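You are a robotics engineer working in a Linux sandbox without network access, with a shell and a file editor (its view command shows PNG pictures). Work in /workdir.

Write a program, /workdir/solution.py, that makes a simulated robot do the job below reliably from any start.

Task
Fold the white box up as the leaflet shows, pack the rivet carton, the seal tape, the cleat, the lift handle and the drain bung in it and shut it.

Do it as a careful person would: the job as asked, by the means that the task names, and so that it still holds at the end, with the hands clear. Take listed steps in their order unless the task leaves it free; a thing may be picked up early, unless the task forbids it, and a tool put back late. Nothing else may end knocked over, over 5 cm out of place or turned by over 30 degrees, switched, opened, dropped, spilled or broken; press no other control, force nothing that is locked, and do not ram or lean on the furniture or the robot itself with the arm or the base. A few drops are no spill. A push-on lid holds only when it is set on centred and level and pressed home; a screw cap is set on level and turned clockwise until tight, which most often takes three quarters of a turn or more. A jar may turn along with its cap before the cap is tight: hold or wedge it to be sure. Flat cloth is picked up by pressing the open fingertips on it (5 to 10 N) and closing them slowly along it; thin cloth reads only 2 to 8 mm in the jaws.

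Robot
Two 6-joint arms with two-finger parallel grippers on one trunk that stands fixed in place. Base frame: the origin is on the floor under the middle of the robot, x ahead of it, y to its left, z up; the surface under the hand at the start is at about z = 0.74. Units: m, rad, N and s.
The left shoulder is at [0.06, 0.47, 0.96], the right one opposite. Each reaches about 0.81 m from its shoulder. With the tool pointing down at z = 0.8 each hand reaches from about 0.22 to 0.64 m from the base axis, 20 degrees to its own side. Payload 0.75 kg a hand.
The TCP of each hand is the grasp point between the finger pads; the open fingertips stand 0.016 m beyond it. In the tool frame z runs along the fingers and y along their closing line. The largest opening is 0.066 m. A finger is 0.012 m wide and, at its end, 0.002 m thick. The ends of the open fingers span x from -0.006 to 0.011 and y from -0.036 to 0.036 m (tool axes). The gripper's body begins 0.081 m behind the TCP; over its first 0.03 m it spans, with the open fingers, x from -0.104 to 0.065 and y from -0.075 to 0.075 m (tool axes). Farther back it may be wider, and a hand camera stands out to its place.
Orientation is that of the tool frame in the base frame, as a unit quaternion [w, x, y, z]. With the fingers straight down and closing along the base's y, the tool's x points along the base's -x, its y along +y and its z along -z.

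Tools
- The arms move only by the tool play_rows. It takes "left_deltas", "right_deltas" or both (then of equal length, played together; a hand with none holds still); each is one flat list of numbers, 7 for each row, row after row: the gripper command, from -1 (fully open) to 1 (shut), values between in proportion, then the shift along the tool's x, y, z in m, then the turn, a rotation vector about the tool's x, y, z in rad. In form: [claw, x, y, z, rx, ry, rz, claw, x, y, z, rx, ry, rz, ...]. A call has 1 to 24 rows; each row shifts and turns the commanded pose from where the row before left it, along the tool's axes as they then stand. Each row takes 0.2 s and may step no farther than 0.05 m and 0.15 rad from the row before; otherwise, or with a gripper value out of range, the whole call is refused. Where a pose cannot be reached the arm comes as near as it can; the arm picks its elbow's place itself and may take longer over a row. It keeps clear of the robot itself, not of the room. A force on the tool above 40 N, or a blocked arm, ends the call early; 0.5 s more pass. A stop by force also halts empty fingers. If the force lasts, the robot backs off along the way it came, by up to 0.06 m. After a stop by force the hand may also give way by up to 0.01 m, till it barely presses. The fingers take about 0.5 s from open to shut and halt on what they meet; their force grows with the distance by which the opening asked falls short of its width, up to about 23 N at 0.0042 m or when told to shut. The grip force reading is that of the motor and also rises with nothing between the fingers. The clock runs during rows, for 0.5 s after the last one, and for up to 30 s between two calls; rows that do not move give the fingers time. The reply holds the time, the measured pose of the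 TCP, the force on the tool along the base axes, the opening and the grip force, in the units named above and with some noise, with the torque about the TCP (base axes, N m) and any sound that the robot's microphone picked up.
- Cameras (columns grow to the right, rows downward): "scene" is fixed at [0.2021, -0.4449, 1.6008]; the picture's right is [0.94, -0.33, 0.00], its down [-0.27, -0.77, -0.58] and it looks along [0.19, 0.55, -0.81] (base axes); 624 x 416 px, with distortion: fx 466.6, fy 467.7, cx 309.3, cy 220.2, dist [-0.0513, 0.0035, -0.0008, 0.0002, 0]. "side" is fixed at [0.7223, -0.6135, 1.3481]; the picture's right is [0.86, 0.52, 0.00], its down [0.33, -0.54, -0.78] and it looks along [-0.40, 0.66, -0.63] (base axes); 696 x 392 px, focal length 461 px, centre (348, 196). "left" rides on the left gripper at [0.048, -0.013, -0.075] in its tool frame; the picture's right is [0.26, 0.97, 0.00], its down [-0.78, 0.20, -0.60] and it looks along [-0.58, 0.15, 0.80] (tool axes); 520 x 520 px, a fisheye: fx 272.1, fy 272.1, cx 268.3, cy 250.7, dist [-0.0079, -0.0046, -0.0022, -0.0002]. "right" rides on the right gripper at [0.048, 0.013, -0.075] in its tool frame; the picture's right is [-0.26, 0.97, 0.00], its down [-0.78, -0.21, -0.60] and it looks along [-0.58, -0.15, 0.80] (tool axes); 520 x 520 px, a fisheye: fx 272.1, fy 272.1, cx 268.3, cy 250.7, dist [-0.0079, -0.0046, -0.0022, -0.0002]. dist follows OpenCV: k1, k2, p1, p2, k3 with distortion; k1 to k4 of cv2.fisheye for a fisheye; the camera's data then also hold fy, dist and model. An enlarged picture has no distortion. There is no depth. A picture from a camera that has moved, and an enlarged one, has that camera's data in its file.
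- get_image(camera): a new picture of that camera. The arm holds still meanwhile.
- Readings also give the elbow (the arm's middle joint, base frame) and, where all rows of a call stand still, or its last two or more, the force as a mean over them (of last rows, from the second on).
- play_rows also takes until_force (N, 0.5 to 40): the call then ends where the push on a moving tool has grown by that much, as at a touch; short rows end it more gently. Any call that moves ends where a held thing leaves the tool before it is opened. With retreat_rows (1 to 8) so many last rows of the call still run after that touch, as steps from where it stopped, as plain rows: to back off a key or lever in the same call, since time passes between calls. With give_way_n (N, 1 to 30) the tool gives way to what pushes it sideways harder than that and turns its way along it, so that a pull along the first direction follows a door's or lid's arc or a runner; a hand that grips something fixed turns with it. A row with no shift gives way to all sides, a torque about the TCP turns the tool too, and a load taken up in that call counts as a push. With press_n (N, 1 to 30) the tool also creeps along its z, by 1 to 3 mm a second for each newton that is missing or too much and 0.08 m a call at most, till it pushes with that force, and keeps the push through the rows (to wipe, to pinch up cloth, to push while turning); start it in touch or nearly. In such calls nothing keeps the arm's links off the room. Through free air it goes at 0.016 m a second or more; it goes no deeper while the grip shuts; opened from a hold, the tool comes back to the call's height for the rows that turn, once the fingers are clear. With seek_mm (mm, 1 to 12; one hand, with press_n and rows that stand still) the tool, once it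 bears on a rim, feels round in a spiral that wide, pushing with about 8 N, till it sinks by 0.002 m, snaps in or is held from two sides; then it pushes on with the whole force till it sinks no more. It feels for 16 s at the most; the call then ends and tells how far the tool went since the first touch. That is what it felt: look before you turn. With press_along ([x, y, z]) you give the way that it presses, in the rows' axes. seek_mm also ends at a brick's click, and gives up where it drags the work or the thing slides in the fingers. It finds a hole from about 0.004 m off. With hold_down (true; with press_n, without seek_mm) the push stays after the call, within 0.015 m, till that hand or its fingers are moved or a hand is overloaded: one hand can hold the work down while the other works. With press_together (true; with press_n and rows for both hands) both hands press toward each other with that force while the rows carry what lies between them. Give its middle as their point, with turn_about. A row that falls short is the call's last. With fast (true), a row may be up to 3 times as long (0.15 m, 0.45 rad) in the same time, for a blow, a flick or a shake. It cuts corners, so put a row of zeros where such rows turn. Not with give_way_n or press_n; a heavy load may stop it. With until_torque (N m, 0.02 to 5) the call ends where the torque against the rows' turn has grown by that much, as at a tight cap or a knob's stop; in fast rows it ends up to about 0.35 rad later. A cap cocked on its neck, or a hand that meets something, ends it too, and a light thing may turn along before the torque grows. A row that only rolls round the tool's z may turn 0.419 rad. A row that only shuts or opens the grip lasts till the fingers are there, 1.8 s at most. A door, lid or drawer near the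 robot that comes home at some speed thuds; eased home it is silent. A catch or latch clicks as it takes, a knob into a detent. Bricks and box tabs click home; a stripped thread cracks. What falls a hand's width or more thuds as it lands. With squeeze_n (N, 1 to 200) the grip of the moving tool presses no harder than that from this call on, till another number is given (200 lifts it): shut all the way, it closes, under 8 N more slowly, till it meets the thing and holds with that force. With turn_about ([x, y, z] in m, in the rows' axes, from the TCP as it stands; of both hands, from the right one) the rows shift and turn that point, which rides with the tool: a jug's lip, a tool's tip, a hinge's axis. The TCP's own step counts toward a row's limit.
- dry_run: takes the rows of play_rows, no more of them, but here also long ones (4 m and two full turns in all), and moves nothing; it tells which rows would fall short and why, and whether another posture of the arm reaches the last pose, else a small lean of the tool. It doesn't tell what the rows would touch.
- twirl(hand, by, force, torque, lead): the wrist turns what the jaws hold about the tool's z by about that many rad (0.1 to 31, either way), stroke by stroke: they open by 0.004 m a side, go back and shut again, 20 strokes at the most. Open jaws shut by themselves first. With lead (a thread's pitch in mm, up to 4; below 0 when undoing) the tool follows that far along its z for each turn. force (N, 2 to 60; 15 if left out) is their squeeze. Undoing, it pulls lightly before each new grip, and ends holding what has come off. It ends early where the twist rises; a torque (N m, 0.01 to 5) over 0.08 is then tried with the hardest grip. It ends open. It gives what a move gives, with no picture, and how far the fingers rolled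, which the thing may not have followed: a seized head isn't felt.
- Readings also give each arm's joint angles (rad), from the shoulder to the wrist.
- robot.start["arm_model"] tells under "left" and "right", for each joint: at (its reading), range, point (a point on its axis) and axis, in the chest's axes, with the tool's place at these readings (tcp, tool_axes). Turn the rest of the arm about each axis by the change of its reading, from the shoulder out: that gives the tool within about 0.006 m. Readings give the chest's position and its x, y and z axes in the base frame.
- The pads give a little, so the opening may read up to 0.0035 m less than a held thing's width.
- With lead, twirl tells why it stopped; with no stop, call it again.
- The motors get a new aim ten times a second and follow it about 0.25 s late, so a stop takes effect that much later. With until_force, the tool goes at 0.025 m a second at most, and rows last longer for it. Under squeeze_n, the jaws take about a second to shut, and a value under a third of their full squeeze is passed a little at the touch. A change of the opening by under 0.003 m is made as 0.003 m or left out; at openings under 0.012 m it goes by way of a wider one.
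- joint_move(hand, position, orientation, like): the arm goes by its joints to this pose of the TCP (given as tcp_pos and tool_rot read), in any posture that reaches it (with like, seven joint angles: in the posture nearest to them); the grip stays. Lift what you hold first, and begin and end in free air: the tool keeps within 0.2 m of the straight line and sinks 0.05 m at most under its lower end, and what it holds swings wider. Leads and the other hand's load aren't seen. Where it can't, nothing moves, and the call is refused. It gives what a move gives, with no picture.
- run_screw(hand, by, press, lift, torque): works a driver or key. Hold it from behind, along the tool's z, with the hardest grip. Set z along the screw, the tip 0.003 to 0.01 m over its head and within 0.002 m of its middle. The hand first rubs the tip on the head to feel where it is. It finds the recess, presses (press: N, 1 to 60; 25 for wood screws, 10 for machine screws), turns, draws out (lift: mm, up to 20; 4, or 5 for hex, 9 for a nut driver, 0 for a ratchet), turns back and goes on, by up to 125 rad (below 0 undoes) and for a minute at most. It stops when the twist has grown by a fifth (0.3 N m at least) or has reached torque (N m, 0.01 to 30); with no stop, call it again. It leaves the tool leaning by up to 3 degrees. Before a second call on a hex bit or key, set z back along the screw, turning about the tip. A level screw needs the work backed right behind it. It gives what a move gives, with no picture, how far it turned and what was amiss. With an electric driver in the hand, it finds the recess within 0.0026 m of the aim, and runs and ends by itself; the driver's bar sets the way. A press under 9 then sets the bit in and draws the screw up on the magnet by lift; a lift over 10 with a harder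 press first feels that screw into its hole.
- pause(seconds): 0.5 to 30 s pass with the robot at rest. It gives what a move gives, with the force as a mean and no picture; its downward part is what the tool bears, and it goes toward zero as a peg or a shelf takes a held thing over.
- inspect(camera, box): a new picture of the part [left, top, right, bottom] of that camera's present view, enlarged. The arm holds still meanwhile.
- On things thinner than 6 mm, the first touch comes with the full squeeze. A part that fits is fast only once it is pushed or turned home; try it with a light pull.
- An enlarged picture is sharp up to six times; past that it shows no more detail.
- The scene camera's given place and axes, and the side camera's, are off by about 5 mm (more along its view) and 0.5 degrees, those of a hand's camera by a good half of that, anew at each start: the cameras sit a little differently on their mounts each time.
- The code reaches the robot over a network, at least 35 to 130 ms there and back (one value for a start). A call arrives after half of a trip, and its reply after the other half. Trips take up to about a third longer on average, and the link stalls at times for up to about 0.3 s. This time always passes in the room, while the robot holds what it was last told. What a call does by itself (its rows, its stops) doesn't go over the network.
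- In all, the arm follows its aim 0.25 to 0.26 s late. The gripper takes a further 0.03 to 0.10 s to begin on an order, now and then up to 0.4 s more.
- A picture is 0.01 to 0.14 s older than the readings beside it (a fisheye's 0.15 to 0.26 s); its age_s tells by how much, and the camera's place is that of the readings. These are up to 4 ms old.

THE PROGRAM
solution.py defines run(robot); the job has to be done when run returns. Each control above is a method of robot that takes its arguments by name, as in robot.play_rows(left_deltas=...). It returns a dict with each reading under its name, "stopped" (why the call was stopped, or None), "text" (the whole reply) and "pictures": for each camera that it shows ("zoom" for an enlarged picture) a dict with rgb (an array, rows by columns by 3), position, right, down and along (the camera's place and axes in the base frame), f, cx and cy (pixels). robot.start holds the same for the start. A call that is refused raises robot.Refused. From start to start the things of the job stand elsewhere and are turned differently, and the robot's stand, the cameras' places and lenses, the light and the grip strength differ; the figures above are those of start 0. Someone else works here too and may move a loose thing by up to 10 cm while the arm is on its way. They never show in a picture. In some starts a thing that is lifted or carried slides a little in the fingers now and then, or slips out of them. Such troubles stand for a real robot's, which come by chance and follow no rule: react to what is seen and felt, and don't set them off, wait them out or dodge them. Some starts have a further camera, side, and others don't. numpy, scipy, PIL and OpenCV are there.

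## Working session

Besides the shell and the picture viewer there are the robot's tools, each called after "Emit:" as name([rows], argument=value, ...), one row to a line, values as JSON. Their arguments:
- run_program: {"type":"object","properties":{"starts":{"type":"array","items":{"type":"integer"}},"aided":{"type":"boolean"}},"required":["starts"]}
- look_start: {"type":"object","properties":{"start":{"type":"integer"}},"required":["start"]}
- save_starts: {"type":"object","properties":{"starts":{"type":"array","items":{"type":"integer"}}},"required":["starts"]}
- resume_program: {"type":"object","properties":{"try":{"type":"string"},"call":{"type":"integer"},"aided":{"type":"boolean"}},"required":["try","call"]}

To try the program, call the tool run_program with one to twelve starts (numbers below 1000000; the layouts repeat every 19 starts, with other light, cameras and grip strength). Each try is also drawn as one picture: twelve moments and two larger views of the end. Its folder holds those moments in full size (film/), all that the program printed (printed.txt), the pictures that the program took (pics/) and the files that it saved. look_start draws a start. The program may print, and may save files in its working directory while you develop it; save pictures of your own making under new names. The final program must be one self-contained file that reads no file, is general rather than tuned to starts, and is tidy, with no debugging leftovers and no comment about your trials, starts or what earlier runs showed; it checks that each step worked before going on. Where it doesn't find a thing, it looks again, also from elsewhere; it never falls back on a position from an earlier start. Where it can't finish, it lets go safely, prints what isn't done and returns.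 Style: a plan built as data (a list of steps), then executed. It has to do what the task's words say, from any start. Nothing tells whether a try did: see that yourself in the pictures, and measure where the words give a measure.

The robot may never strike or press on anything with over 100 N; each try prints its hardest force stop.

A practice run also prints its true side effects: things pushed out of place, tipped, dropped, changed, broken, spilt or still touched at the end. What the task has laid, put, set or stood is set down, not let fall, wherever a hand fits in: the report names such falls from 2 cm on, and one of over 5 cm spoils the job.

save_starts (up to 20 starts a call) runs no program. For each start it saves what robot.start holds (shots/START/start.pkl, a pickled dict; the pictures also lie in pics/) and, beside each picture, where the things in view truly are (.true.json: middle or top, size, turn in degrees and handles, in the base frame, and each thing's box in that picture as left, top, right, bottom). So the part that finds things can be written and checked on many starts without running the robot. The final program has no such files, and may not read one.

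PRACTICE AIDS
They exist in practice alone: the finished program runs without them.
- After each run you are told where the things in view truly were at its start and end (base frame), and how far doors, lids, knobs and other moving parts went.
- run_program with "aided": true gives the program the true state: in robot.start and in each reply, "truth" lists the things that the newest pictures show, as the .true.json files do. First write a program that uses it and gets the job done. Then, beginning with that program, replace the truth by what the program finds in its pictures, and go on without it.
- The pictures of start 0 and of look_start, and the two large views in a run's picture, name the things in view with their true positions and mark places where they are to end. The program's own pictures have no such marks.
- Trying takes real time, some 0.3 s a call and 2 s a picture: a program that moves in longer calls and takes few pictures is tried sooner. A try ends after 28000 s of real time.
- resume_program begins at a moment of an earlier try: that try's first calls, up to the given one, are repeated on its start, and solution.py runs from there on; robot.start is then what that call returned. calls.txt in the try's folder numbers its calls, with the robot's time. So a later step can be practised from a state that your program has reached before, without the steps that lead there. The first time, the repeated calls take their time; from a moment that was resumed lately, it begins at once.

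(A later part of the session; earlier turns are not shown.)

```bash
cd /workdir && cat > /tmp/e.py <<'EOF'
exec(open('/workdir/dev/ed.py').read())
put('vision','''
def seek_crease(box, views, name, low, high):
    """Set a crease to the angle at which the rims that it carries are best seen."""
    pick, prior = np.flatnonzero(CARRIED[EDGE_PANEL, INDEX[name]]), box[name]

    def score(angle):
        return sum(v.evidence(box.copy({name: angle}), pick) for v in views) - 4 * min(abs(angle - prior) / 30, 1)

    box[name] = max(np.arange(low, high + 1, 2.0), key=score)


def seek_lid(box, views):
    """Set the back wall and the lid together; the lid's folded edges count too, where they border on bare table."""
    pick, corners = np.flatnonzero(CARRIED[EDGE_PANEL, INDEX["back"]]), OUTLINES[INDEX["lid"]]
    ring = np.linspace(corners, np.roll(corners, -1, 0), 20).reshape(-1, 2)
    rings = [np.c_[ring + k * (ring - corners.mean(0)), np.zeros(len(ring))] for k in (0, 0.14)]

    def tried(angles):
        return box.copy({"back": angles[0], "lid": np.clip(angles[1] - angles[0], 0, 94)})

    def score(angles):
        t = tried(angles).frames()[0][INDEX["lid"]]
        rim, beyond = (p @ t[:3, :3].T + t[:3, 3] for p in rings)
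        return sum(v.evidence(tried(angles), pick) + np.sum(v.stray(beyond, 0.002) - 3 * v.stray(rim, 0.004)) for v in views)

    best = max(((back, back + lid) for back in range(24, 89, 8) for lid in range(0, 93, 4)), key=score)
    box.angles = tried(max(best + np.array(list(itertools.product((-4, 0, 4), (-2, 0, 2)))), key=score)).angles
''')
ed('vision','''    for name, (low, high) in loose.items():
        seek_crease(box, views, name, low, high)
''','''    if "lid" in loose:
        seek_lid(box, views)
    for name, (low, high) in loose.items():
        if "lid" not in loose or name not in ("back", "lid"):
            seek_crease(box, views, name, low, high)
''')
EOF
python3 /tmp/e.py; python3 dev/mk.py all >/dev/null; cat > /tmp/l1.py <<'EOF'
exec(open('/workdir/dev/vt.py').read())
import time
ims=[]
for run,n in (('073_start5',551),('070_start5',583),('054_start0',548),('054_start0',556),('055_start11',661)):
  j,log=load(run)
  for drop in ((),('side',)):
    es=[log[k] for k in range(n-3,n+1)]; V=[view_of(run,e) for e in es if e['name'] not in drop]
    b=Box(0,0,0); b.lock(); e=es[-1]; b.t,b.angles=e['box'][0].copy(),e['box'][1].copy()
    tb,seen=true_box(es,b); t0=time.time()
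    m,s=locate(b,V,0.03,{n:(-10,125) for n in LID})
    print(run,n,drop,np.round(difference(tb.t,b.t)*1000)[[0,1,5]], np.round(tb.lid_angles), np.round(b.lid_angles), m.sum(), s.sum(), round(time.time()-t0,1))
    if not drop: ims+=[drawm(v,b) for v in V]
sheet(ims[:8]+ims[-4:],300)
EOF
python3 /tmp/l1.py
```

```text
073_start5 551 () [ 2. -1.  2.] [88. 93. 86.] [85. 93. 59.] 144 317 3.1
073_start5 551 ('side',) [ 2. -1.  5.] [88. 93. 86.] [86. 93. 63.] 104 226 2.2
070_start5 583 () [ 0. -0. -5.] [63. 58. 94.] [61. 61. 92.] 134 325 2.9
070_start5 583 ('side',) [ 1. -0. -6.] [63. 58. 94.] [57. 93. 59.] 53 162 2.2
054_start0 548 () [-0. -2.  1.] [50. 41. 59.] [53. 37. 65.] 348 687 3.3
054_start0 548 ('side',) [ 0. -2.  1.] [50. 41. 59.] [58. 30. 70.] 248 523 2.6
054_start0 556 () [-0. -3.  0.] [75. 41. 59.] [51. 41. 60.] 274 514 3.5
054_start0 556 ('side',) [ 0. -4.  2.] [75. 41. 59.] [66. 24. 59.] 132 290 2.5
055_start11 661 () [-2.  2.  3.] [88. 95. 85.] [86. 93. 51.] 226 461 3.8
055_start11 661 ('side',) [-2.  2.  6.] [88. 95. 85.] [82. 98. 51.] 133 329 2.5
```

View /workdir/pics/a.png

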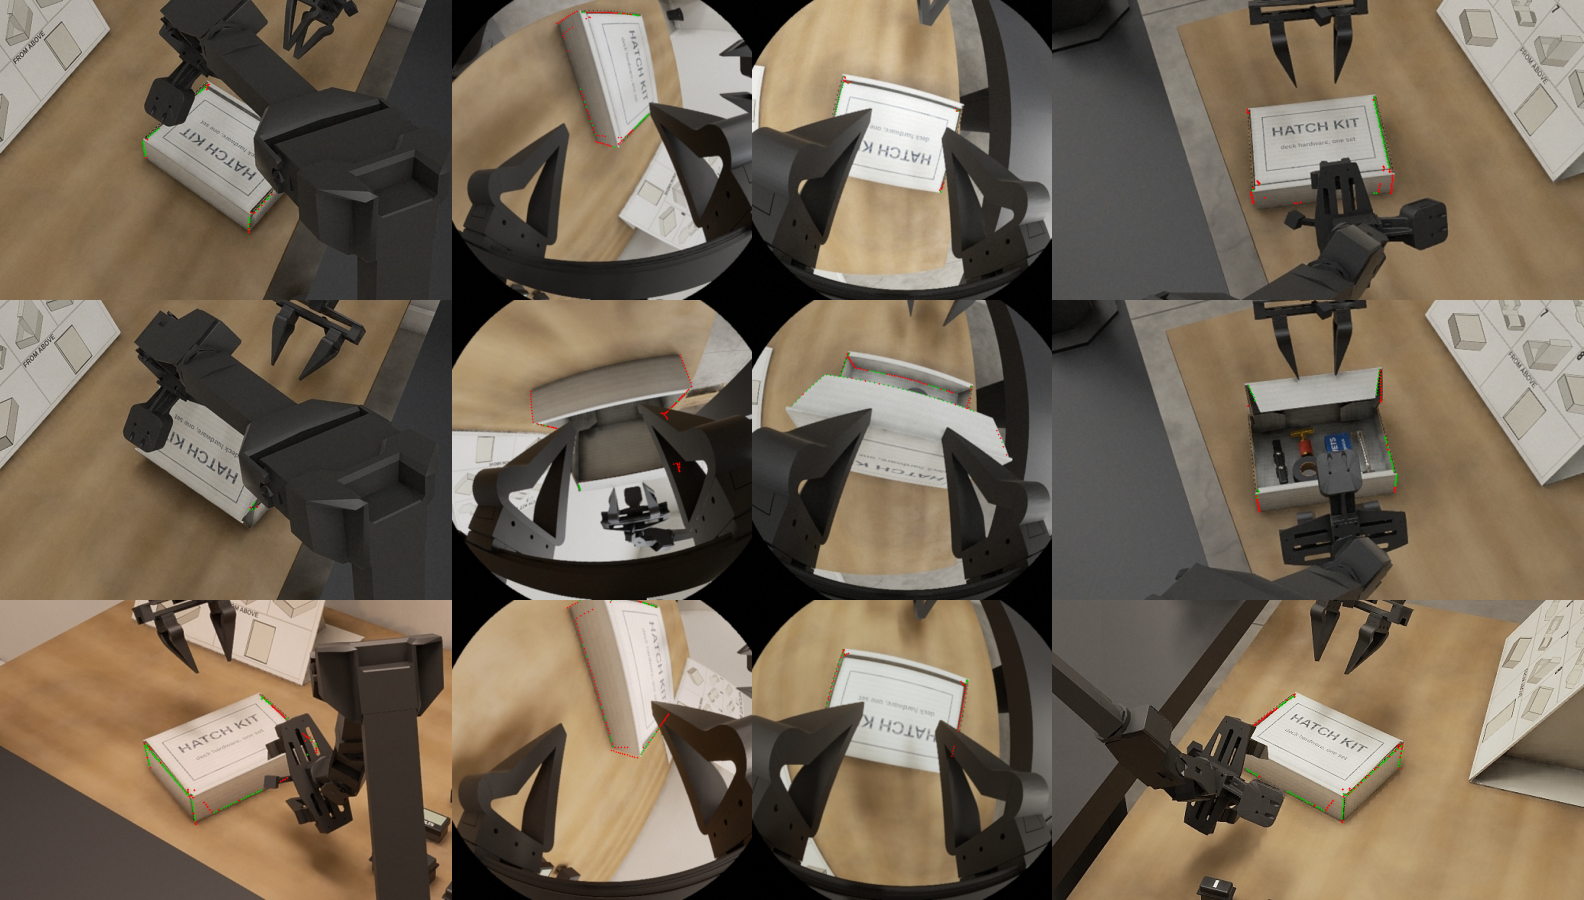

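```bash
cd /workdir && cat > /tmp/e.py <<'EOF'
exec(open('/workdir/dev/ed.py').read())
ed('job','''        self.lift("left", by=0.14)
        rig.wait(3)
        self.pictures(HANDS, 0.1), peek()
''','''        self.lift("left", by=0.14)
        rig.wait(3)
''','''    def shut_lid(self):
        """Raise''','''    def shut_box(self):
        if self.box["back"] + self.box["lid"] < 170:
            self.shut_lid()
            self.find_box(LID, 0.03)
        require(self.box["back"] + self.box["lid"] >= 170, "the lid does not stay shut")

    def shut_lid(self):
        """Raise''','Job.shut_lid,','Job.shut_box,','0.35 * sought.sum()','0.3 * sought.sum()',
'''        if held():
            rig.settle(hand, 0.0015, tries=2, squeeze=thing.squeeze)
            peek(r=0, cams=[hand])
''','''        if held() and in_tray(self.box, place):
            slot = inv(self.box.t) @ place
            self.watch(hand, shift=0.035)
            place = self.box.t @ slot
            drop = grasp(thing, place, *grip[:2]).but(gap=0)
            rig.move(squeeze=thing.squeeze, **{hand: drop.but(UP * CARRY)})
        if held():
            rig.settle(hand, 0.0015, tries=2, squeeze=thing.squeeze)
''')
EOF
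python3 /tmp/e.py; python3 dev/mk.py all; W=260 bash dev/dryall.sh
```

```text
0 1 1 2 5 7 8 13 16 r r> r r r r cpu 16
1 2 5 7 8 16 r r r r> r r cpu 13
2 1 1 1 2 4 5 7 8 13 16 r r r> r r r cpu 17
3 1 2 5 7 8 13 16 [-7 L deck ready_tray>drag>let_go] r> r r r r r cpu 14
4 1 1 1 2 5 7 8 13 16:-44>-1@335,100,-4['4 R joints@0', '15 R joints@0', '1 R deck@0', '1 R joints@0', '4 R joints@0'] [-4 L deck ready_tray>drag>let_go] 16 l r 19 [-5 L deck pack>drag>take] r r> l r cpu 15
5 1 1 2 4 5 7 8 13 16 [-7 L deck ready_tray>drag>let_go] r r r r r cpu 16
6 1 1 1 2 5 7 8 13 16 r r r r r cpu 15
7 1 1 2 5 7 8 13 16 [-7 L deck ready_tray>drag>let_go] r r r> r r r cpu 15
8 1 1 1 2 5 7 8 13 16 r r r> r r r cpu 16
9 1 1 1 1 1 2:-43>-5@390,260,2['-2 L deck@0', '-4 R joints@0'] 2:-4>-2@390,260,2['-2 L deck@0', '-4 R joints@0'] 2:-4>-2@390,260,2['-4 R joints@0'] [-4 R joints fold_side>raise_side>hold>press] 6 7 8 10 16:-22>-10@315,114,6['0 R joints@0', '12 R things@0', '-1
10 1 1 2 5 7 8 16 r> r r r l r cpu 14
11 1 1 2 5 7 8 16:-65>-10@390,60,-13['8 R joints@0', '16 R things@0', '8 R things@0', '5 R joints@0', '6 R joints@0'] 16:-9>-7@390,60,-13['8 R joints@0', '16 R things@0', '8 R things@0', '5 R joints@0', '6 R joints@0'] l> r r> r 19 [-3 L things pack>drag>take]
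12 1 1 2 5 7 8 13 16 r r r l r cpu 13
13 1 1 2 4 5 7 8 16 r r r> r r r cpu 14
14 1 2 6 8 13 16 [-5 L deck ready_tray>drag>take] l> l l r r r cpu 11
15 1 1 2 5 7 8 16 r r r> r r l cpu 13
16 1 1 1 2 4 5 7 8 13 16 r> r r r r> r r cpu 17
17 1 2 5 7 8 13 16 [-5 L deck ready_tray>drag>take] r r r r r cpu 13
18 1 2 5 7 8 13 16:-6>-1@335,107,-6['3 R joints@0', '14 R joints@0', '0 R deck@0', '0 R joints@0', '2 R joints@0'] [-5 L deck ready_tray>drag>take] [-5 L deck ready_tray>drag>let_go] 16 r r 19 [-5 L deck pack>drag>take] r r> l l cpu 14
```

Emit:
run_program(starts=[1,2,3,7,14,10], aided=true)

```text
start 1: the program ran to its end; ended at 947 s after 523 calls; force stops 0; side effects: none; picture: runs/074_start1/film.png
truly, at the start (base frame, m): white box middle [0.31, 0.175, 0.741], turned -1.0 degrees; rivet carton middle [0.394, -0.08, 0.75], turned -134.0 degrees; white box inside top [0.31, 0.177, 0.743], turned -1.0 degrees; seal tape middle [0.524, -0.23, 0.749], turned -107.0 degrees; cleat middle [0.368, -0.257, 0.749], turned 150.0 degrees; lift handle middle [0.513, -0.061, 0.75], turned 115.0 degrees; drain bung middle [0.295, -0.109, 0.75], turned 32.0 degrees; voltmeter middle [0.455, -0.345, 0.754], turned -86.0 degrees; lamp rocker middle [0.37, -0.33, 0.759], turned -87.0 degrees; cube relay middle [0.53, -0.355, 0.758], turned -85.0 degrees; lamp rocker middle [0.37, -0.386, 0.759], turned -94.0 degrees; power outlet barrel middle [0.455, -0.42, 0.76], turned -90.0 degrees; cube relay middle [0.53, -0.421, 0.758], turned -93.0 degrees; lamp rocker middle [0.37, -0.442, 0.759], turned -88.0 degrees; white box front wall middle [0.308, 0.074, 0.741], turned to -0.0 degrees (shut 90.0, open 0.0); white box wall top middle [0.307,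 0.046, 0.741], turned to -0.0 degrees (shut 90.0, open 0.0)
truly, at the end (base frame, m): white box middle [0.344, 0.086, 0.741], turned -7.0 degrees; rivet carton middle [0.378, 0.083, 0.753], turned -98.0 degrees; white box inside top [0.344, 0.088, 0.743], turned -7.0 degrees; lift handle middle [0.412, 0.081, 0.753], turned 82.0 degrees; drain bung middle [0.328, 0.126, 0.753], turned 82.0 degrees; lamp rocker middle [0.37, -0.386, 0.759], turned -94.0 degrees; lamp rocker middle [0.37, -0.442, 0.759], turned -88.0 degrees; lamp rocker middle [0.37, -0.33, 0.759], turned -87.0 degrees; horn rocker middle [0.37, -0.498, 0.759], turned -92.0 degrees; power outlet barrel middle [0.455, -0.42, 0.76], turned -90.0 degrees; voltmeter middle [0.455, -0.345, 0.754], turned -86.0 degrees; main switch grip middle [0.455, -0.488, 0.756], turned -96.0 degrees; cube relay middle [0.53, -0.421, 0.758], turned -93.0 degrees; cube relay middle [0.53, -0.355, 0.758], turned -85.0 degrees; white box left back ear middle [0.28, 0.168, 0.766], turned to 89.4 degrees (shut 90.0, open 0.0); white box back wall middle [0.354, 0.163, 0.766], turned to 87.5 degrees (shut 90.0, open 0.0)
truly, parts that move: white box front wall turns from 90 (shut) to 0 (open) degrees: -0 at the start, -2.5 to 90.6 on the way, 89.5 at the end; white box wall top turns from 90 (shut) to 0 (open) degrees: -0 at the start, -0.1 to 97.4 on the way, 81.4 at the end; white box lid flap turns from 90 (shut) to 0 (open) degrees: 0 at the start, -14.3 to 117.8 on the way, 86.4 at the end; white box lid turns from 90 (shut) to 0 (open) degrees: 0 at the start, -8.7 to 93.3 on the way, 93.3 at the end; white box left lid wing turns from 90 (shut) to 0 (open) degrees: 0 at the start, 0 to 164.8 on the way, 94.5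 at the end; white box back wall turns from 90 (shut) to 0 (open) degrees: -0 at the start, -1 to 90.5 on the way, 87.5 at the end; white box right back ear turns from 90 (shut) to 0 (open) degrees: 0 at the start, -27.4 to 153.2 on the way, 89.4 at the end; white box right side turns from 90 (shut) to 0 (open) degrees: 0 at the start, 0 to 147.8 on the way, 89.7 at the end

start 2: the program ran to its end; ended at 809 s after 459 calls; force stops 0; side effects: none; picture: runs/074_start2/film.png
truly, at the start (base frame, m): white box middle [0.385, 0.121, 0.741], turned -11.0 degrees; rivet carton middle [0.479, -0.115, 0.75], turned 160.0 degrees; white box inside top [0.386, 0.123, 0.743], turned -11.0 degrees; seal tape middle [0.472, -0.257, 0.749], turned -120.0 degrees; cleat middle [0.576, -0.063, 0.749], turned 158.0 degrees; lift handle middle [0.625, -0.219, 0.75], turned -1.0 degrees; drain bung middle [0.357, -0.17, 0.75], turned 26.0 degrees; voltmeter middle [0.455, -0.345, 0.754], turned -86.0 degrees; cube relay middle [0.53, -0.355, 0.758], turned -85.0 degrees; lamp rocker middle [0.37, -0.33, 0.759], turned -87.0 degrees; power outlet barrel middle [0.455, -0.42, 0.76], turned -90.0 degrees; lamp rocker middle [0.37, -0.386, 0.759], turned -94.0 degrees; cube relay middle [0.53, -0.421, 0.758], turned -93.0 degrees; lamp rocker middle [0.37, -0.442, 0.759], turned -88.0 degrees; main switch grip middle [0.455, -0.488, 0.756], turned -96.0 degrees; white box left side middle [0.261, 0.145, 0.741], turned to 0.0 degrees (shut 90.0, open 0.0)
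truly, at the end (base frame, m): white box middle [0.354, 0.069, 0.741], turned -9.0 degrees; rivet carton middle [0.479, -0.115, 0.75], turned 160.0 degrees; white box inside top [0.355, 0.071, 0.743], turned -9.0 degrees; seal tape middle [0.472, -0.257, 0.749], turned -120.0 degrees; cleat middle [0.576, -0.063, 0.749], turned 158.0 degrees; lift handle middle [0.625, -0.219, 0.75], turned -1.0 degrees; drain bung middle [0.357, -0.17, 0.75], turned 26.0 degrees; white box lid flap middle [0.39, 0.287, 0.882], turned to 64.4 degrees (shut 90.0, open 0.0); white box left lid wing middle [0.287, 0.244, 0.833], turned to 95.3 degrees (shut 90.0, open 0.0); white box lid middle [0.382, 0.238, 0.817], turned to 4.0 degrees (shut 90.0, open 0.0); white box right lid wing middle [0.475, 0.213, 0.833], turned to 94.9 degrees (shut 90.0, open 0.0); white box wall top middle [0.342, -0.003, 0.791], turned to 82.3 degrees (shut 90.0, open 0.0); white box front wall middle [0.342, -0.007, 0.766], turned to 89.5 degrees (shut 90.0, open 0.0); white box right front ear middle [0.414, -0.015, 0.766], turned to 89.6 degrees (shut 90.0, open 0.0); white box inner wall middle [0.343, 0.0, 0.767], turned to 96.8 degrees (shut 90.0, open 0.0); white box left back ear middle [0.293, 0.155, 0.766], turned to 86.3 degrees (shut 90.0, open 0.0)
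truly, parts that move: white box left side turns from 90 (shut) to 0 (open) degrees: 0 at the start, 0 to 150.5 on the way, 89.5 at the end; white box left lid wing turns from 90 (shut) to 0 (open) degrees: 0 at the start, 0 to 166.7 on the way, 95.3 at the end; white box lid flap turns from 90 (shut) to 0 (open) degrees: 0 at the start, -12.2 to 116.6 on the way, 64.4 at the end; white box back wall turns from 90 (shut) to 0 (open) degrees: -0 at the start, -1 to 36.4 on the way, 36.1 at the end; white box lid turns from 90 (shut) to 0 (open) degrees: 0 at the start, -1.4 to 15.6 on the way, 4 at the end; white box left back ear turns from 90 (shut) to 0 (open) degrees: 0 at the start, -35.6 to 155.1 on the way, 86.3 at the end; white box right back ear turns from 90 (shut) to 0 (open) degrees: 0 at the start, -17.7 to 154.9 on the way, 86.1 at the end; white box right lid wing turns from 90 (shut) to 0 (open) degrees: 0 at the start, 0 to 166 on the way, 94.9 at the end

start 3: the program ran to its end; ended at 917 s after 532 calls; force stops 0; side effects: none; picture: runs/074_start3/film.png
truly, at the start (base frame, m): white box middle [0.336, 0.142, 0.741], turned 24.0 degrees; rivet carton middle [0.4, -0.235, 0.75], turned 0.0 degrees; white box inside top [0.336, 0.144, 0.743], turned 24.0 degrees; seal tape middle [0.334, -0.148, 0.749], turned 163.0 degrees; cleat middle [0.498, -0.054, 0.749], turned -15.0 degrees; lift handle middle [0.548, -0.193, 0.75], turned 118.0 degrees; drain bung middle [0.45, -0.172, 0.75], turned -18.0 degrees; white box right side middle [0.451, 0.194, 0.741], turned to 0.0 degrees (shut 90.0, open 0.0); lamp rocker middle [0.32, -0.28, 0.759], turned -87.0 degrees; white box front wall middle [0.378, 0.05, 0.741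], turned to -0.0 degrees (shut 90.0, open 0.0); white box right front ear middle [0.493, 0.101, 0.741], turned to -0.0 degrees (shut 90.0, open 0.0); voltmeter middle [0.405, -0.295, 0.754], turned -86.0 degrees; white box back wall middle [0.295, 0.235, 0.741], turned to -0.0 degrees (shut 90.0, open 0.0); white box wall top middle [0.389, 0.025, 0.741], turned to -0.0 degrees (shut 90.0, open 0.0); white box right back ear middle [0.41, 0.286, 0.741], turned to 0.0 degrees (shut 90.0, open 0.0); white box inner wall middle [0.401, 0.0, 0.741], turned to -0.0 degrees (shut 90.0, open 0.0)
truly, at the end (base frame, m): white box middle [0.333, 0.081, 0.741], turned -2.0 degrees; rivet carton middle [0.365, 0.086, 0.753], turned -92.0 degrees; white box inside top [0.333, 0.082, 0.743], turned -2.0 degrees; seal tape middle [0.312, 0.066, 0.752], turned 78.0 degrees; cleat middle [0.271, 0.086, 0.752], turned 89.0 degrees; lift handle middle [0.401, 0.081, 0.753], turned 87.0 degrees; drain bung middle [0.314, 0.12, 0.753], turned 88.0 degrees; lamp rocker middle [0.32, -0.392, 0.759], turned -88.0 degrees; horn rocker middle [0.32, -0.448, 0.759], turned -92.0 degrees; lamp rocker middle [0.32, -0.336, 0.759], turned -94.0 degrees; lamp rocker middle [0.32, -0.28, 0.759], turned -87.0 degrees; power outlet barrel middle [0.405, -0.37, 0.76], turned -90.0 degrees; main switch grip middle [0.405, -0.438, 0.756], turned -96.0 degrees; voltmeter middle [0.403, -0.302, 0.754], turned -89.0 degrees; cube relay middle [0.48, -0.371, 0.758], turned -93.0 degrees; cube relay middle [0.48, -0.305, 0.758], turned -85.0 degrees
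truly, parts that move: white box right side turns from 90 (shut) to 0 (open) degrees: 0 at the start, 0 to 150.5 on the way, 90 at the end; white box front wall turns from 90 (shut) to 0 (open) degrees: -0 at the start, -1.7 to 90.6 on the way, 89.5 at the end; white box right front ear turns from 90 (shut) to 0 (open) degrees: -0 at the start, -35.2 to 151.9 on the way, 89.6 at the end; white box back wall turns from 90 (shut) to 0 (open) degrees: -0 at the start, -1 to 90.5 on the way, 87.5 at the end; white box wall top turns from 90 (shut) to 0 (open) degrees: -0 at the start, -0.1 to 97.3 on the way, 81.3 at the end; white box right back ear turns from 90 (shut) to 0 (open) degrees: 0 at the start, -35.6 to 153.5 on the way, 90.1 at the end; white box inner wall turns from 90 (shut) to 0 (open) degrees: -0 at the start, -0 to 110.1 on the way, 97.7 at the end; white box lid flap turns from 90 (shut) to 0 (open) degrees: 0 at the start, -12.7 to 117.4 on the way, 86.4 at the end

start 7: the program ran to its end; ended at 1102 s after 578 calls; force stops 0; side effects: none; picture: runs/074_start7/film.png
truly, at the start (base frame, m): white box middle [0.354, 0.163, 0.741], turned 20.0 degrees; rivet carton middle [0.525, -0.121, 0.75], turned 4.0 degrees; white box inside top [0.353, 0.165, 0.743], turned 20.0 degrees; seal tape middle [0.54, -0.244, 0.749], turned -53.0 degrees; cleat middle [0.602, -0.03, 0.749], turned 145.0 degrees; lift handle middle [0.435, -0.082, 0.75], turned -31.0 degrees; drain bung middle [0.323, -0.115, 0.75], turned 19.0 degrees; lamp rocker middle [0.37, -0.33, 0.759], turned -87.0 degrees; white box left side middle [0.235, 0.121, 0.741], turned to 0.0 degrees (shut 90.0, open 0.0); white box front wall middle [0.388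, 0.068, 0.741], turned to -0.0 degrees (shut 90.0, open 0.0); white box back wall middle [0.32, 0.259, 0.741], turned to -0.0 degrees (shut 90.0, open 0.0); voltmeter middle [0.455, -0.345, 0.754], turned -86.0 degrees; lamp rocker middle [0.37, -0.386, 0.759], turned -94.0 degrees; white box wall top middle [0.397, 0.042, 0.741], turned to -0.0 degrees (shut 90.0, open 0.0); white box left front ear middle [0.269, 0.025, 0.741], turned to -0.0 degrees (shut 90.0, open 0.0); white box left back ear middle [0.201, 0.216, 0.741], turned to 0.0 degrees (shut 90.0, open 0.0)
truly, at the end (base frame, m): white box middle [0.326, 0.055, 0.741], turned 9.0 degrees; rivet carton middle [0.358, 0.068, 0.753], turned 99.0 degrees; white box inside top [0.326, 0.057, 0.743], turned 9.0 degrees; seal tape middle [0.309, 0.032, 0.752], turned -127.0 degrees; cleat middle [0.602, -0.03, 0.749], turned 145.0 degrees; lift handle middle [0.435, -0.082, 0.75], turned -31.0 degrees; drain bung middle [0.323, -0.115, 0.75], turned 19.0 degrees; white box right front ear middle [0.408, -0.006, 0.766], turned to 89.6 degrees (shut 90.0, open 0.0); white box right side middle [0.426, 0.071, 0.766], turned to 90.1 degrees (shut 90.0, open 0.0); white box wall top middle [0.337, -0.017, 0.791], turned to 81.9 degrees (shut 90.0, open 0.0); white box front wall middle [0.337, -0.021, 0.766], turned to 89.5 degrees (shut 90.0, open 0.0); white box inner wall middle [0.336, -0.014, 0.767], turned to 97.2 degrees (shut 90.0, open 0.0); white box lid flap middle [0.293, 0.274, 0.881], turned to 65.7 degrees (shut 90.0, open 0.0); cube relay middle [0.53, -0.355, 0.758], turned -85.0 degrees; voltmeter middle [0.455, -0.345, 0.754], turned -86.0 degrees; white box left front ear middle [0.265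, -0.028, 0.766], turned to 89.6 degrees (shut 90.0, open 0.0)
truly, parts that move: white box left side turns from 90 (shut) to 0 (open) degrees: 0 at the start, 0 to 151.5 on the way, 89.7 at the end; white box front wall turns from 90 (shut) to 0 (open) degrees: -0 at the start, -2.8 to 90.5 on the way, 89.5 at the end; white box back wall turns from 90 (shut) to 0 (open) degrees: -0 at the start, -1 to 39 on the way, 38.8 at the end; white box wall top turns from 90 (shut) to 0 (open) degrees: -0 at the start, -0.1 to 97.5 on the way, 81.9 at the end; white box left front ear turns from 90 (shut) to 0 (open) degrees: -0 at the start, -38.6 to 153.6 on the way, 89.6 at the end; white box left back ear turns from 90 (shut) to 0 (open) degrees: 0 at the start, -39 to 155.2 on the way, 86.5 at the end; white box lid flap turns from 90 (shut) to 0 (open) degrees: 0 at the start, -9 to 116.9 on the way, 65.7 at the end; white box lid turns from 90 (shut) to 0 (open) degrees: -0 at the start, -7.9 to 12.8 on the way, -0.1 at the end

start 14: the program ran to its end; ended at 610 s after 343 calls; force stops 0; side effects: kit box front is still touched; kit box inner is still touched; kit box left dust is still touched; picture: runs/074_start14/film.png
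truly, at the start (base frame, m): white box middle [0.423, 0.274, 0.741], turned -19.0 degrees; rivet carton middle [0.64, 0.089, 0.75], turned 65.0 degrees; white box inside top [0.423, 0.276, 0.743], turned -19.0 degrees; seal tape middle [0.5, 0.009, 0.749], turned 42.0 degrees; cleat middle [0.401, -0.061, 0.749], turned -170.0 degrees; lift handle middle [0.431, -0.177, 0.75], turned 175.0 degrees; drain bung middle [0.538, -0.121, 0.75], turned -26.0 degrees; white box inner wall middle [0.373, 0.126, 0.741], turned to -0.0 degrees (shut 90.0, open 0.0); white box wall top middle [0.382, 0.152, 0.741], turned to -0.0 degrees (shut 90.0, open 0.0); white box front wall middle [0.391, 0.178, 0.741], turned to -0.0 degrees (shut 90.0, open 0.0); white box left front ear middle [0.271, 0.217, 0.741], turned to -0.0 degrees (shut 90.0, open 0.0); white box left side middle [0.303, 0.315, 0.741], turned to 0.0 degrees (shut 90.0, open 0.0); white box right front ear middle [0.51, 0.137, 0.741], turned to -0.0 degrees (shut 90.0, open 0.0); white box right side middle [0.542, 0.234, 0.741], turned to 0.0 degrees (shut 90.0, open 0.0); lamp rocker middle [0.42, -0.23, 0.759], turned -87.0 degrees; white box back wall middle [0.455, 0.37, 0.741], turned to -0.0 degrees (shut 90.0, open 0.0)
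truly, at the end (base frame, m): white box middle [0.334, 0.089, 0.767], turned 6.0 degrees; rivet carton middle [0.64, 0.089, 0.75], turned 65.0 degrees; white box inside top [0.334, 0.09, 0.769], turned 6.0 degrees; seal tape middle [0.505, 0.003, 0.749], turned 44.0 degrees; cleat middle [0.401, -0.061, 0.749], turned -170.0 degrees; lift handle middle [0.431, -0.177, 0.75], turned 175.0 degrees; drain bung middle [0.538, -0.121, 0.75], turned -26.0 degrees; white box inner wall middle [0.342, 0.015, 0.768], turned to 101.0 degrees (shut 90.0, open 0.0); white box front wall middle [0.342, 0.009, 0.765], turned to 89.6 degrees (shut 90.0, open 0.0); white box wall top middle [0.343, 0.004, 0.789], turned to 79.4 degrees (shut 90.0, open 0.0); white box left front ear middle [0.27, 0.005, 0.766], turned to 89.6 degrees (shut 90.0, open 0.0); white box right front ear middle [0.414, 0.02, 0.766], turned to 89.6 degrees (shut 90.0, open 0.0); white box left side middle [0.234, 0.07, 0.79], turned to 89.8 degrees (shut 90.0, open 0.0); white box lid flap middle [0.305, 0.37, 0.763], turned to 1.3 degrees (shut 90.0, open 0.0); white box right side middle [0.436, 0.091, 0.79], turned to 89.8 degrees (shut 90.0, open 0.0); white box left back ear middle [0.254, 0.144, 0.816], turned to 85.5 degrees (shut 90.0, open 0.0)
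truly, parts that move: white box inner wall turns from 90 (shut) to 0 (open) degrees: -0 at the start, -0 to 110 on the way, 101 at the end; white box wall top turns from 90 (shut) to 0 (open) degrees: -0 at the start, -0.1 to 97.4 on the way, 79.4 at the end; white box front wall turns from 90 (shut) to 0 (open) degrees: -0 at the start, -2.9 to 90.5 on the way, 89.6 at the end; white box left front ear turns from 90 (shut) to 0 (open) degrees: -0 at the start, -36.6 to 154.1 on the way, 89.6 at the end; white box left side turns from 90 (shut) to 0 (open) degrees: 0 at the start, 0 to 150.9 on the way, 89.8 at the end; white box right front ear turns from 90 (shut) to 0 (open) degrees: -0 at the start, -25.1 to 152.5 on the way, 89.6 at the end; white box right side turns from 90 (shut) to 0 (open) degrees: 0 at the start, 0 to 147.2 on the way, 89.8 at the end; white box back wall turns from 90 (shut) to 0 (open) degrees: -0 at the start, -20.6 to 3.7 on the way, -6 at the end

start 10: the program ran to its end; ended at 1055 s after 595 calls; force stops 0; side effects: none; picture: runs/074_start10/film.png
truly, at the start (base frame, m): white box middle [0.361, 0.203, 0.741], turned 33.0 degrees; rivet carton middle [0.633, -0.126, 0.75], turned 114.0 degrees; white box inside top [0.36, 0.205, 0.743], turned 33.0 degrees; seal tape middle [0.407, -0.085, 0.749], turned -85.0 degrees; cleat middle [0.513, -0.008, 0.749], turned 67.0 degrees; lift handle middle [0.262, -0.1, 0.75], turned -104.0 degrees; drain bung middle [0.391, -0.158, 0.75], turned -30.0 degrees; lamp rocker middle [0.37, -0.33, 0.759], turned -87.0 degrees; voltmeter middle [0.455, -0.345, 0.754], turned -86.0 degrees; white box left front ear middle [0.31, 0.049, 0.741], turned to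 -0.0 degrees (shut 90.0, open 0.0); white box back wall middle [0.306, 0.288, 0.741], turned to -0.0 degrees (shut 90.0, open 0.0); white box inner wall middle [0.445, 0.071, 0.741], turned to -0.0 degrees (shut 90.0, open 0.0); lamp rocker middle [0.37, -0.386, 0.759], turned -94.0 degrees; white box front wall middle [0.416, 0.118, 0.741], turned to -0.0 degrees (shut 90.0, open 0.0); cube relay middle [0.53, -0.355, 0.758], turned -85.0 degrees; white box right side middle [0.467, 0.271, 0.741], turned to 0.0 degrees (shut 90.0, open 0.0)
truly, at the end (base frame, m): white box middle [0.328, 0.085, 0.741], turned 0.0 degrees; rivet carton middle [0.361, 0.094, 0.753], turned 91.0 degrees; white box inside top [0.328, 0.087, 0.743], turned 0.0 degrees; seal tape middle [0.306, 0.061, 0.752], turned -166.0 degrees; cleat middle [0.264, 0.082, 0.752], turned 89.0 degrees; lift handle middle [0.395, 0.093, 0.753], turned 90.0 degrees; drain bung middle [0.307, 0.117, 0.753], turned 90.0 degrees; lamp rocker middle [0.37, -0.386, 0.759], turned -94.0 degrees; lamp rocker middle [0.37, -0.442, 0.759], turned -88.0 degrees; lamp rocker middle [0.37, -0.33, 0.759], turned -87.0 degrees; horn rocker middle [0.37, -0.498, 0.759], turned -92.0 degrees; power outlet barrel middle [0.455, -0.42, 0.76], turned -90.0 degrees; voltmeter middle [0.455, -0.345, 0.754], turned -86.0 degrees; main switch grip middle [0.455, -0.488, 0.756], turned -96.0 degrees; cube relay middle [0.53, -0.421, 0.758], turned -93.0 degrees; cube relay middle [0.53, -0.355, 0.758], turned -85.0 degrees
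truly, parts that move: white box left front ear turns from 90 (shut) to 0 (open) degrees: -0 at the start, -28.2 to 154 on the way, 89.6 at the end; white box back wall turns from 90 (shut) to 0 (open) degrees: -0 at the start, -1.1 to 90.5 on the way, 87.5 at the end; white box inner wall turns from 90 (shut) to 0 (open) degrees: -0 at the start, -0 to 110.2 on the way, 96.9 at the end; white box front wall turns from 90 (shut) to 0 (open) degrees: -0 at the start, -2.9 to 90.6 on the way, 89.5 at the end; white box right side turns from 90 (shut) to 0 (open) degrees: 0 at the start, 0 to 148.7 on the way, 89.9 at the end; white box lid turns from 90 (shut) to 0 (open) degrees: -0 at the start, -6.4 to 93.5 on the way, 93.5 at the end; white box lid flap turns from 90 (shut) to 0 (open) degrees: 0 at the start, -11 to 117.5 on the way, 86.2 at the end; white box right lid wing turns from 90 (shut) to 0 (open) degrees: 0 at the start, -0.7 to 166.3 on the way, 94.8 at the end
```

```bash
cd /workdir; cat dev/t.sh dev/p.sh; bash dev/t.sh 074
```

```text
# t.sh RUNPREFIX : troubles only
for d in runs/$1*; do echo "# ${d#runs/} $(grep '== snap' $d/out.txt | tail -2 | head -1 | cut -c9-)"; grep -E "TROUBLE|Error|File|\?\?|!!" $d/out.txt | grep -v "click\|(left hand): the held thing left" | sed -E 's/^ *//; s/ +/ /g; s/\(the readings.*//' | cut -c1-${W:-160}; done
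# p.sh DIR [from-call] : compact log
awk -v f=${2:-0} '{n=0; for(i=1;i<=NF&&!n;i++) if($i ~ /^[0-9]+$/) n=$i; if($1=="place"||$1=="plan") n=last; last=n; if(n>=f) print}' $(ls -d runs/$1* | head -1)/out.txt | sed -E 's/^ *//; s/ +/ /g; s/\[ /[/g; s/== snap/==/; s/\[.stopped in row ([0-9]+) \((l|r)[a-z]* hand\): the held thing left.*/LEFT \2\1/; s/ t=[0-9.]+$//; s/\(the readings.*//' | cut -c1-${W:-170}
# 074_start1 523 take the hands away t=946.7
?? call 26 (-2, 'right joints', 19) survey>tour
TROUBLE 143 fold the far front ear in - the fingers missed the board ['fold_ear', 'take']
?? call 210 (-1, 'right joints', 7) raise_front
TROUBLE 310 crease the far wing - the wing does not stay square ['crease_wing']
?? call 382 (-1, 'left deck', 0) ready_tray>make_room>drag>let_go
# 074_start10 595 take the hands away t=1054.5
?? call 295 (-2, 'left deck', 0) roll_front>make_room>drag>let_go
?? call 385 (-1, 'left deck', 0) fold_wing>make_room>drag>take
?? call 386 (-1, 'left deck', 0) fold_wing>make_room>drag>take
?? call 447 (-8, 'left deck', 0) ready_tray>make_room>drag>let_go
# 074_start14 278 press the tabs home t=520.6
?? call 293 (-42, 'left table', 0) stand_lid>take
TROUBLE 292 lift the lid off the table - no room (left table) ['stand_lid', 'take']
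TROUBLE 317 lift the lid off the table - the box is not seen where it should be ['stand_lid', 'watch']
TROUBLE 342 lift the lid off the table - the box is not seen where it should be ['stand_lid', 'watch']
# 074_start2 426 bring the tray near the things t=757.5
?? call 42 (-11, 'right things', 9) fold_side>start_side>make_room>slide>press>go
?? call 102 (-2, 'right things', 8) fold_side>start_side>make_room>drag>park>go
?? call 131 (-10, 'right things', 9) fold_side>raise_side>hold>press>go
?? call 135 (-4, 'the other arm', 7) fold_side>raise_side
?? call 141 (-4, 'the other arm', 0) fold_side>raise_side
?? call 174 (-12, 'right things', 7) fold_ear>make_room>drag>park>go
?? call 196 (-1, 'right joints', 14) fold_ear>hold>press>go
?? call 212 (-15, 'right things', 7) raise_front>make_room>drag>park>go
?? call 357 (-8, 'left deck', 0) fold_wing>make_room>drag>take
?? call 360 (-8, 'left deck', 0) fold_wing>make_room>drag>let_go
?? call 418 (-8, 'left deck', 0) ready_tray>make_room>drag>take
?? call 419 (-8, 'left deck', 0) ready_tray>make_room>drag>take
?? call 430 (-40, 'right things', 11) pack>seek_thing>tour
?? call 432 (-43, 'right things', 8) pack>seek_thing>tour
?? call 434 (-48, 'right things', 3) pack>seek_thing>tour
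TROUBLE 436 pack the rivet carton - no hand can get at the rivet carton ['pack']
TROUBLE 445 pack the rivet carton - no hand can get at the rivet carton ['pack']
TROUBLE 458 pack the rivet carton - no hand can get at the rivet carton ['pack']
# 074_start3 532 take the hands away t=917.3
?? call 26 (-1, 'right joints', 19) survey>tour
?? call 390 (-10, 'left deck', 0) ready_tray>make_room>drag>let_go
TROUBLE 389 bring the tray near the things - no room (left deck) ['ready_tray', 'make_room', 'drag', 'let_go']
?? call 391 (-2, 'left deck', 0) stand_back>let_go
?? call 413 (-3, 'right things', 0) pack>shift
# 074_start7 456 pack the seal tape t=829.0
TROUBLE 119 fold the near side up - the side did not come off the table ['fold_side', 'start_side']
?? call 150 (-4, 'the other arm', 7) fold_side>raise_side
?? call 156 (-6, 'the other arm', 0) fold_side>raise_side
?? call 208 (-2, 'right joints', 14) fold_ear>hold>press>go
TROUBLE 489 pack the cleat - the cleat could not be held ['pack']
TROUBLE 533 pack the cleat - the cleat could not be held ['pack']
TROUBLE 577 pack the cleat - the cleat could not be held ['pack']
```

```bash
cd /workdir && W=150 bash dev/p.sh 074_start14 270 | head -20; echo; W=130 bash dev/p.sh 074_start2 0 | head -9;  W=130 bash dev/p.sh 074_start2 426 | head -12; echo; W=130 bash dev/p.sh 074_start7 456 | head -14; cat dev/things.py
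```

```text
seen 272 333/640 front~87 off[-8 -2]-1 front=90 inner=100 nfe=90(95) top=79
== 272 roll the inner wall over
!! call 275 ['heard: click, click'] None
275 ridge | l [-1.7 -70.2 53.4] e[-1.7 -0.2 0. ] F[-0.3 -0.4 14.9] g39.3
pic 276 off[-8 -3]-1 tilt 2
== 278 press the tabs home
seen 282 272/511 off[-8 -5]-1 fbe=85(90) nbe=86(90)
seen 292 221/536 back~-19 off[-9 -14]-2 tilt 17 nbe=86(90)
?? call 293 (-42, 'left table', 0) stand_lid>take
TROUBLE 292 lift the lid off the table - no room (left table) ['stand_lid', 'take']
pic 293 off[-9 -14]-2 tilt 17
seen 305 596/1122 back~2 off[-8 -1]-0 tilt 1 back=-4(2) fbe=85(90) nbe=86(90)
seen 309 401/673 off[-7 -2]-0 tilt 1 back=-4(1) fbe=85(90) nbe=86(90)
seen 317 152/583 back~0 off[-9 -14]-1 tilt 18 nbe=86(90)
TROUBLE 317 lift the lid off the table - the box is not seen where it should be ['stand_lid', 'watch']
pic 318 off[-7 -3]-1 tilt 18
seen 330 589/1151 back~2 off[-10 -1]-0 tilt 2 back=-6(2) fbe=85(90) nbe=86(90)
seen 334 393/690 off[-9 -3]0 tilt 2 fbe=85(90) nbe=86(90)
seen 342 145/556 back~-4 off[-8 -10]-0 tilt 20 nbe=86(90)
TROUBLE 342 lift the lid off the table - the box is not seen where it should be ['stand_lid', 'watch']

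thing 39 rivet carton 0.25 off[0 -3]0 tilt 0
thing 39 seal tape 0.37 off[7 169]68 tilt 0
thing 39 cleat 0.38 off[0 -2]0 tilt 0
thing 39 lift handle 0.55 off[1 -3]0 tilt 0
thing 39 drain bung 0.00 off[-9 5]0 tilt 11
== 39 find the blank and the things
place -81 > 5 [360. 220. -21.] ['6 left joints@0', '9 right joints@0']
?? call 42 (-11, 'right things', 9) fold_side>start_side>make_room>slide>press>go
seen 50 1046/1110 off[3 -3]-0
== 426 bring the tray near the things
?? call 430 (-40, 'right things', 11) pack>seek_thing>tour
?? call 432 (-43, 'right things', 8) pack>seek_thing>tour
?? call 434 (-48, 'right things', 3) pack>seek_thing>tour
thing 436 rivet carton 0.37 off[0 -2]0 tilt 0
thing 436 seal tape 0.36 off[-127 -202]68 tilt 0
thing 436 cleat 0.53 off[0 -2]0 tilt 0
thing 436 lift handle 0.69 off[1 -3]1 tilt 0
thing 436 drain bung 0.01 off[-2 -11]-19 tilt 11
TROUBLE 436 pack the rivet carton - no hand can get at the rivet carton ['pack']
pic 437 off[1 -4]0
seen 445 580/1133 off[1 -3]0

== 456 pack the seal tape
plan right (180, -56, 50) False
thing 459 cleat 0.30 off[-20 7]1 tilt 0
thing 461 cleat 0.58 off[-4 -6]0 tilt 0
plan right (180, -56, 50) False
thing 463 cleat 0.31 off[-21 7]1 tilt 0
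thing 465 cleat 0.58 off[-4 -6]-1 tilt 0
plan right (180, -56, 50) False
thing 467 cleat 0.32 off[-21 7]1 tilt 0
thing 469 cleat 0.57 off[-4 -7]0 tilt 0
plan right (180, -56, 50) False
thing 471 cleat 0.32 off[-19 6]1 tilt 0
thing 473 cleat 0.59 off[-4 -6]-1 tilt 0
plan right (180, -56, 50) False


# ---------------------------------------------------------------- the things to pack and how they are seen
SEEN = 0.36


def ramp(x, zero, one):
    return np.clip((x - zero) / (one - zero), 0, 1).astype(np.float32)


def colours(view):
    """How much (0 to 1) each pixel is of each colour, judged against the table's wood."""
    r, g, b = np.log(cv2.GaussianBlur(view.rgb.astype(np.float32), (0, 0), 0.9) + 4).transpose(2, 0, 1)
    brown = (r - g > 0.08) & (r - g < 0.5) & (g - b > 0.15) & (g - b < 0.8) & (g > 3.8)
    if brown.sum() < 500:
        brown = g > 0
    brown &= r - b > np.percentile((r - b)[brown], 85) - 0.25
    red, blue, light = (c - np.median(c[brown]) for c in (r - g, b - g, g))
    cool, weight = blue - red, (brown & (np.abs(blue - red) < 0.2)).astype(np.float32)
    cool -= cv2.GaussianBlur(cool * weight, (0, 0), 16) / (cv2.GaussianBlur(weight, (0, 0), 16) + 0.05)
    return {"wood": ramp(np.abs(cool), 0.2, 0.1) * ramp(np.abs(red), 0.2, 0.12) * ramp(light, -1.1, -0.9),
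            "blue": cv2.morphologyEx(ramp(cool, 0.75, 1.0) * ramp(light, -1.4, -1.0), cv2.MORPH_CLOSE, np.ones((13, 13))),
            "red": ramp(red, 0.25, 0.5),
            "brass": ramp(blue, -0.15, -0.45) * ramp(red, 0.45, 0.3), "core": ramp(cool, 0.3, 0.15) * ramp(red, 0.45, 0.3),
            "steel": ramp(cool, 0.04, 0.2) * ramp(cool, 0.9, 0.7) * ramp(light, -0.8, -0.45),
            "dark": ramp(light - 0.8 * np.minimum(cool, 0.5), -0.45, -0.75) * ramp(cool, 1.1, 0.9) * ramp(cool, 0, 0.15)}


def clear_of_hand(view):
    """The pixels of a hand camera's picture that neither the open fingers nor the lens's rim cover."""
    mask, mount = np.zeros(view.rgb.shape[:2], np.uint8), view.mount
    cv2.circle(mask, view.c.astype(int), int(0.95 * view.f[0]), 1, -1)
    mask[int(view.c[1] + 0.7 * view.f[1]):] = 0
    for s in (-1, 1):
        corners = view.lens(((FINGER + [0, OPEN / 2, 0]) * [1, s, 1] - mount[:3, 3]) @ mount[:3, :3])
        cv2.fillConvexPoly(mask, cv2.convexHull(corners.astype(np.int32)), 0)
    return cv2.erode(mask, np.ones((9, 9))).astype(np.float32)


class Overhead:
    """Pictures from the hands, merged as if taken from straight above."""

    def __init__(self, views):
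        self.views = [(v, colours(v), clear_of_hand(v)) for v in views]

    def share(self, colour, grid, unseen=0.0):
        """How much of that colour lies at each point; near and steep views count most."""
        seen, total = 0.02 * unseen, 0.02
        for view, shades, clear in self.views:
            ray, px = view.t[:3, 3] - grid, view.project(grid)
            weight = (sample(clear, px) * ray[..., 2] ** 4 / (ray ** 2).sum(-1) ** 3).astype(np.float32)
            seen, total = seen + weight * sample(shades[colour], px), total + weight
        return seen / total


class Thing:
    """A thing to pack. In mm: its size; its looks (colour, height, x, length, width; no width for a ring of radius x);
    its grip (x, height, width) and its place in the box."""

    def __init__(self, name, size, parts, grip, slot, squeeze):
        self.name, self.parts, self.squeeze, self.t = name, parts, squeeze, None
        self.size, self.grip, self.slot = (np.array(a) / 1000 for a in (size, grip, slot))

    @property
    def round(self):
        return self.size[0] == self.size[1]

    def width(self, turn):
        return self.size[0] if turn % 180 == 90 else self.grip[2]

    def grips(self):
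        """The ways (turn, lean, skew) to take it, the plainest first. A long thing swings into line in skew jaws."""
        long = self.size[0] > 0.06
        turns = range(0, 360, 15 if self.round else 180 if long else 90)
        ways = itertools.product(turns, range(-56, 57, 8), (-50, -25, 0, 25, 50) if long else [0])
        return sorted(ways, key=lambda way: abs(way[1]) + 2 * abs(way[2]) + 2000 * self.width(way[0]))

    def align(self, t):
        """Of the turns in which it looks the same, take the one nearest to t; tells whether it lies about there."""
        turns = np.radians(np.arange(0, 360, 1 if self.round else 360 if self.grip[0] else 180))
        self.t = max((self.t @ pose((0, 0, 0), rz(a)) for a in turns), key=lambda option: option[:3, 0] @ t[:3, 0])
        return np.linalg.norm(difference(self.t, t) * [1, 1, 1, 0, 0, 0.08]) < 0.01

    def masks(self, yaw, cell):
        """Weights on each of its parts, and on a band round them all."""
        x, y, _ = (table_grid((0, 0), round(0.064 / cell) * cell, cell, 0) @ rz(yaw) * 1000).transpose(2, 0, 1)
        outs = [np.maximum(np.abs(x - at) - length / 2, np.abs(y) - width / 2) if width
                else np.abs(np.hypot(x, y) - at) - length / 2 for _, _, at, length, width in self.parts]
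        out = np.min(outs, 0)
        return [m / m.sum() for m in [ramp(o, 1, -1) for o in outs] + [ramp(out, 2, 6) * ramp(out, 14, 9)]]

    def seek(self, overhead, centre, half, cell, yaws):
        """How well (0 to 1) the thing is seen at its likeliest place near centre, and that place."""
        k = round(0.064 / cell)
        grid = table_grid(centre, round(half / cell + k) * cell, cell, TABLE)
        keys = [part[:2] for part in self.parts] + [("wood", 10)]
        layers = {key: overhead.share(key[0], grid + UP * key[1] / 1000) for key in set(keys)}
        best = (-1, None)
        for yaw in yaws:
            *on, beside = (np.maximum(cv2.matchTemplate(layers[key], mask, cv2.TM_CCORR), 0)
                           for key, mask in zip(keys, self.masks(yaw, cell)))
            _, score, _, (i, j) = cv2.minMaxLoc(np.prod(on, 0) ** (1 / len(on)) * beside ** 1.5)
            if score > best[0]:
                best = score, grid[j + k, i + k], yaw
        return best

    def find(self, overhead, centre, half):
        _, p, yaw = self.seek(overhead, centre, half, 0.002, np.radians(np.arange(0, 360, 6)))
        score, p, yaw = self.seek(overhead, p, 0.006, 0.001, yaw + np.radians(np.arange(-8, 9)))
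        return score, pose(p, rz(yaw))


THINGS = [
    ("rivet carton", (56, 38, 20), [("blue", 11, -14, 28, 38), ("blue", 11, 14, 28, 38)], (0, 12, 38), (31, 6), 7),
    ("seal tape", (50, 50, 19), [("dark", 14, 19, 12, 0), ("core", 19, 0, 18, 0)], (0, 12, 50), (-23, -22), 12),
    ("cleat", (86, 18, 19), [("dark", 14, x, 28, 12) for x in (-29, 0, 29)], (0, 15, 12), (-63, 0), 20),
    ("lift handle", (94, 22, 22), [("steel", 18, -18, 36, 7), ("steel", 18, 18, 36, 7),
                                   ("steel", 2, -40, 13, 21), ("steel", 2, 40, 13, 21)], (0, 18, 8), (66, 0), 20),
    ("drain bung", (54, 38, 20), [("red", 10, -14, 24, 20), ("brass", 9, 23, 7, 36), ("brass", 9, 10, 20, 5)],
     (-10, 10, 20), (-21, 33), 15),
]
```

```bash
cd /workdir && ls runs/074_start2 | grep -E "p4(2[7-9]|3[0-7])"; ls runs/074_start14 | grep -E "p(27[0-9]|28[0-9]|29[0-3])" | tr '\n' ' '; python3 dev/mont.py 4 400 $(ls runs/074_start2/p4{31,33,35}_* runs/074_start7/p459* runs/074_start14/p{290,291,292,293}_* 2>/dev/null)
```

```text
p428_left.jpg
p431_right.jpg
p433_right.jpg
p435_right.jpg
p437_scene.jpg
p270_scene.jpg p271_right.jpg p272_side.jpg p276_scene.jpg p280_scene.jpg p281_right.jpg p282_side.jpg p290_scene.jpg p291_left.jpg p292_side.jpg p293_scene.jpg 
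```

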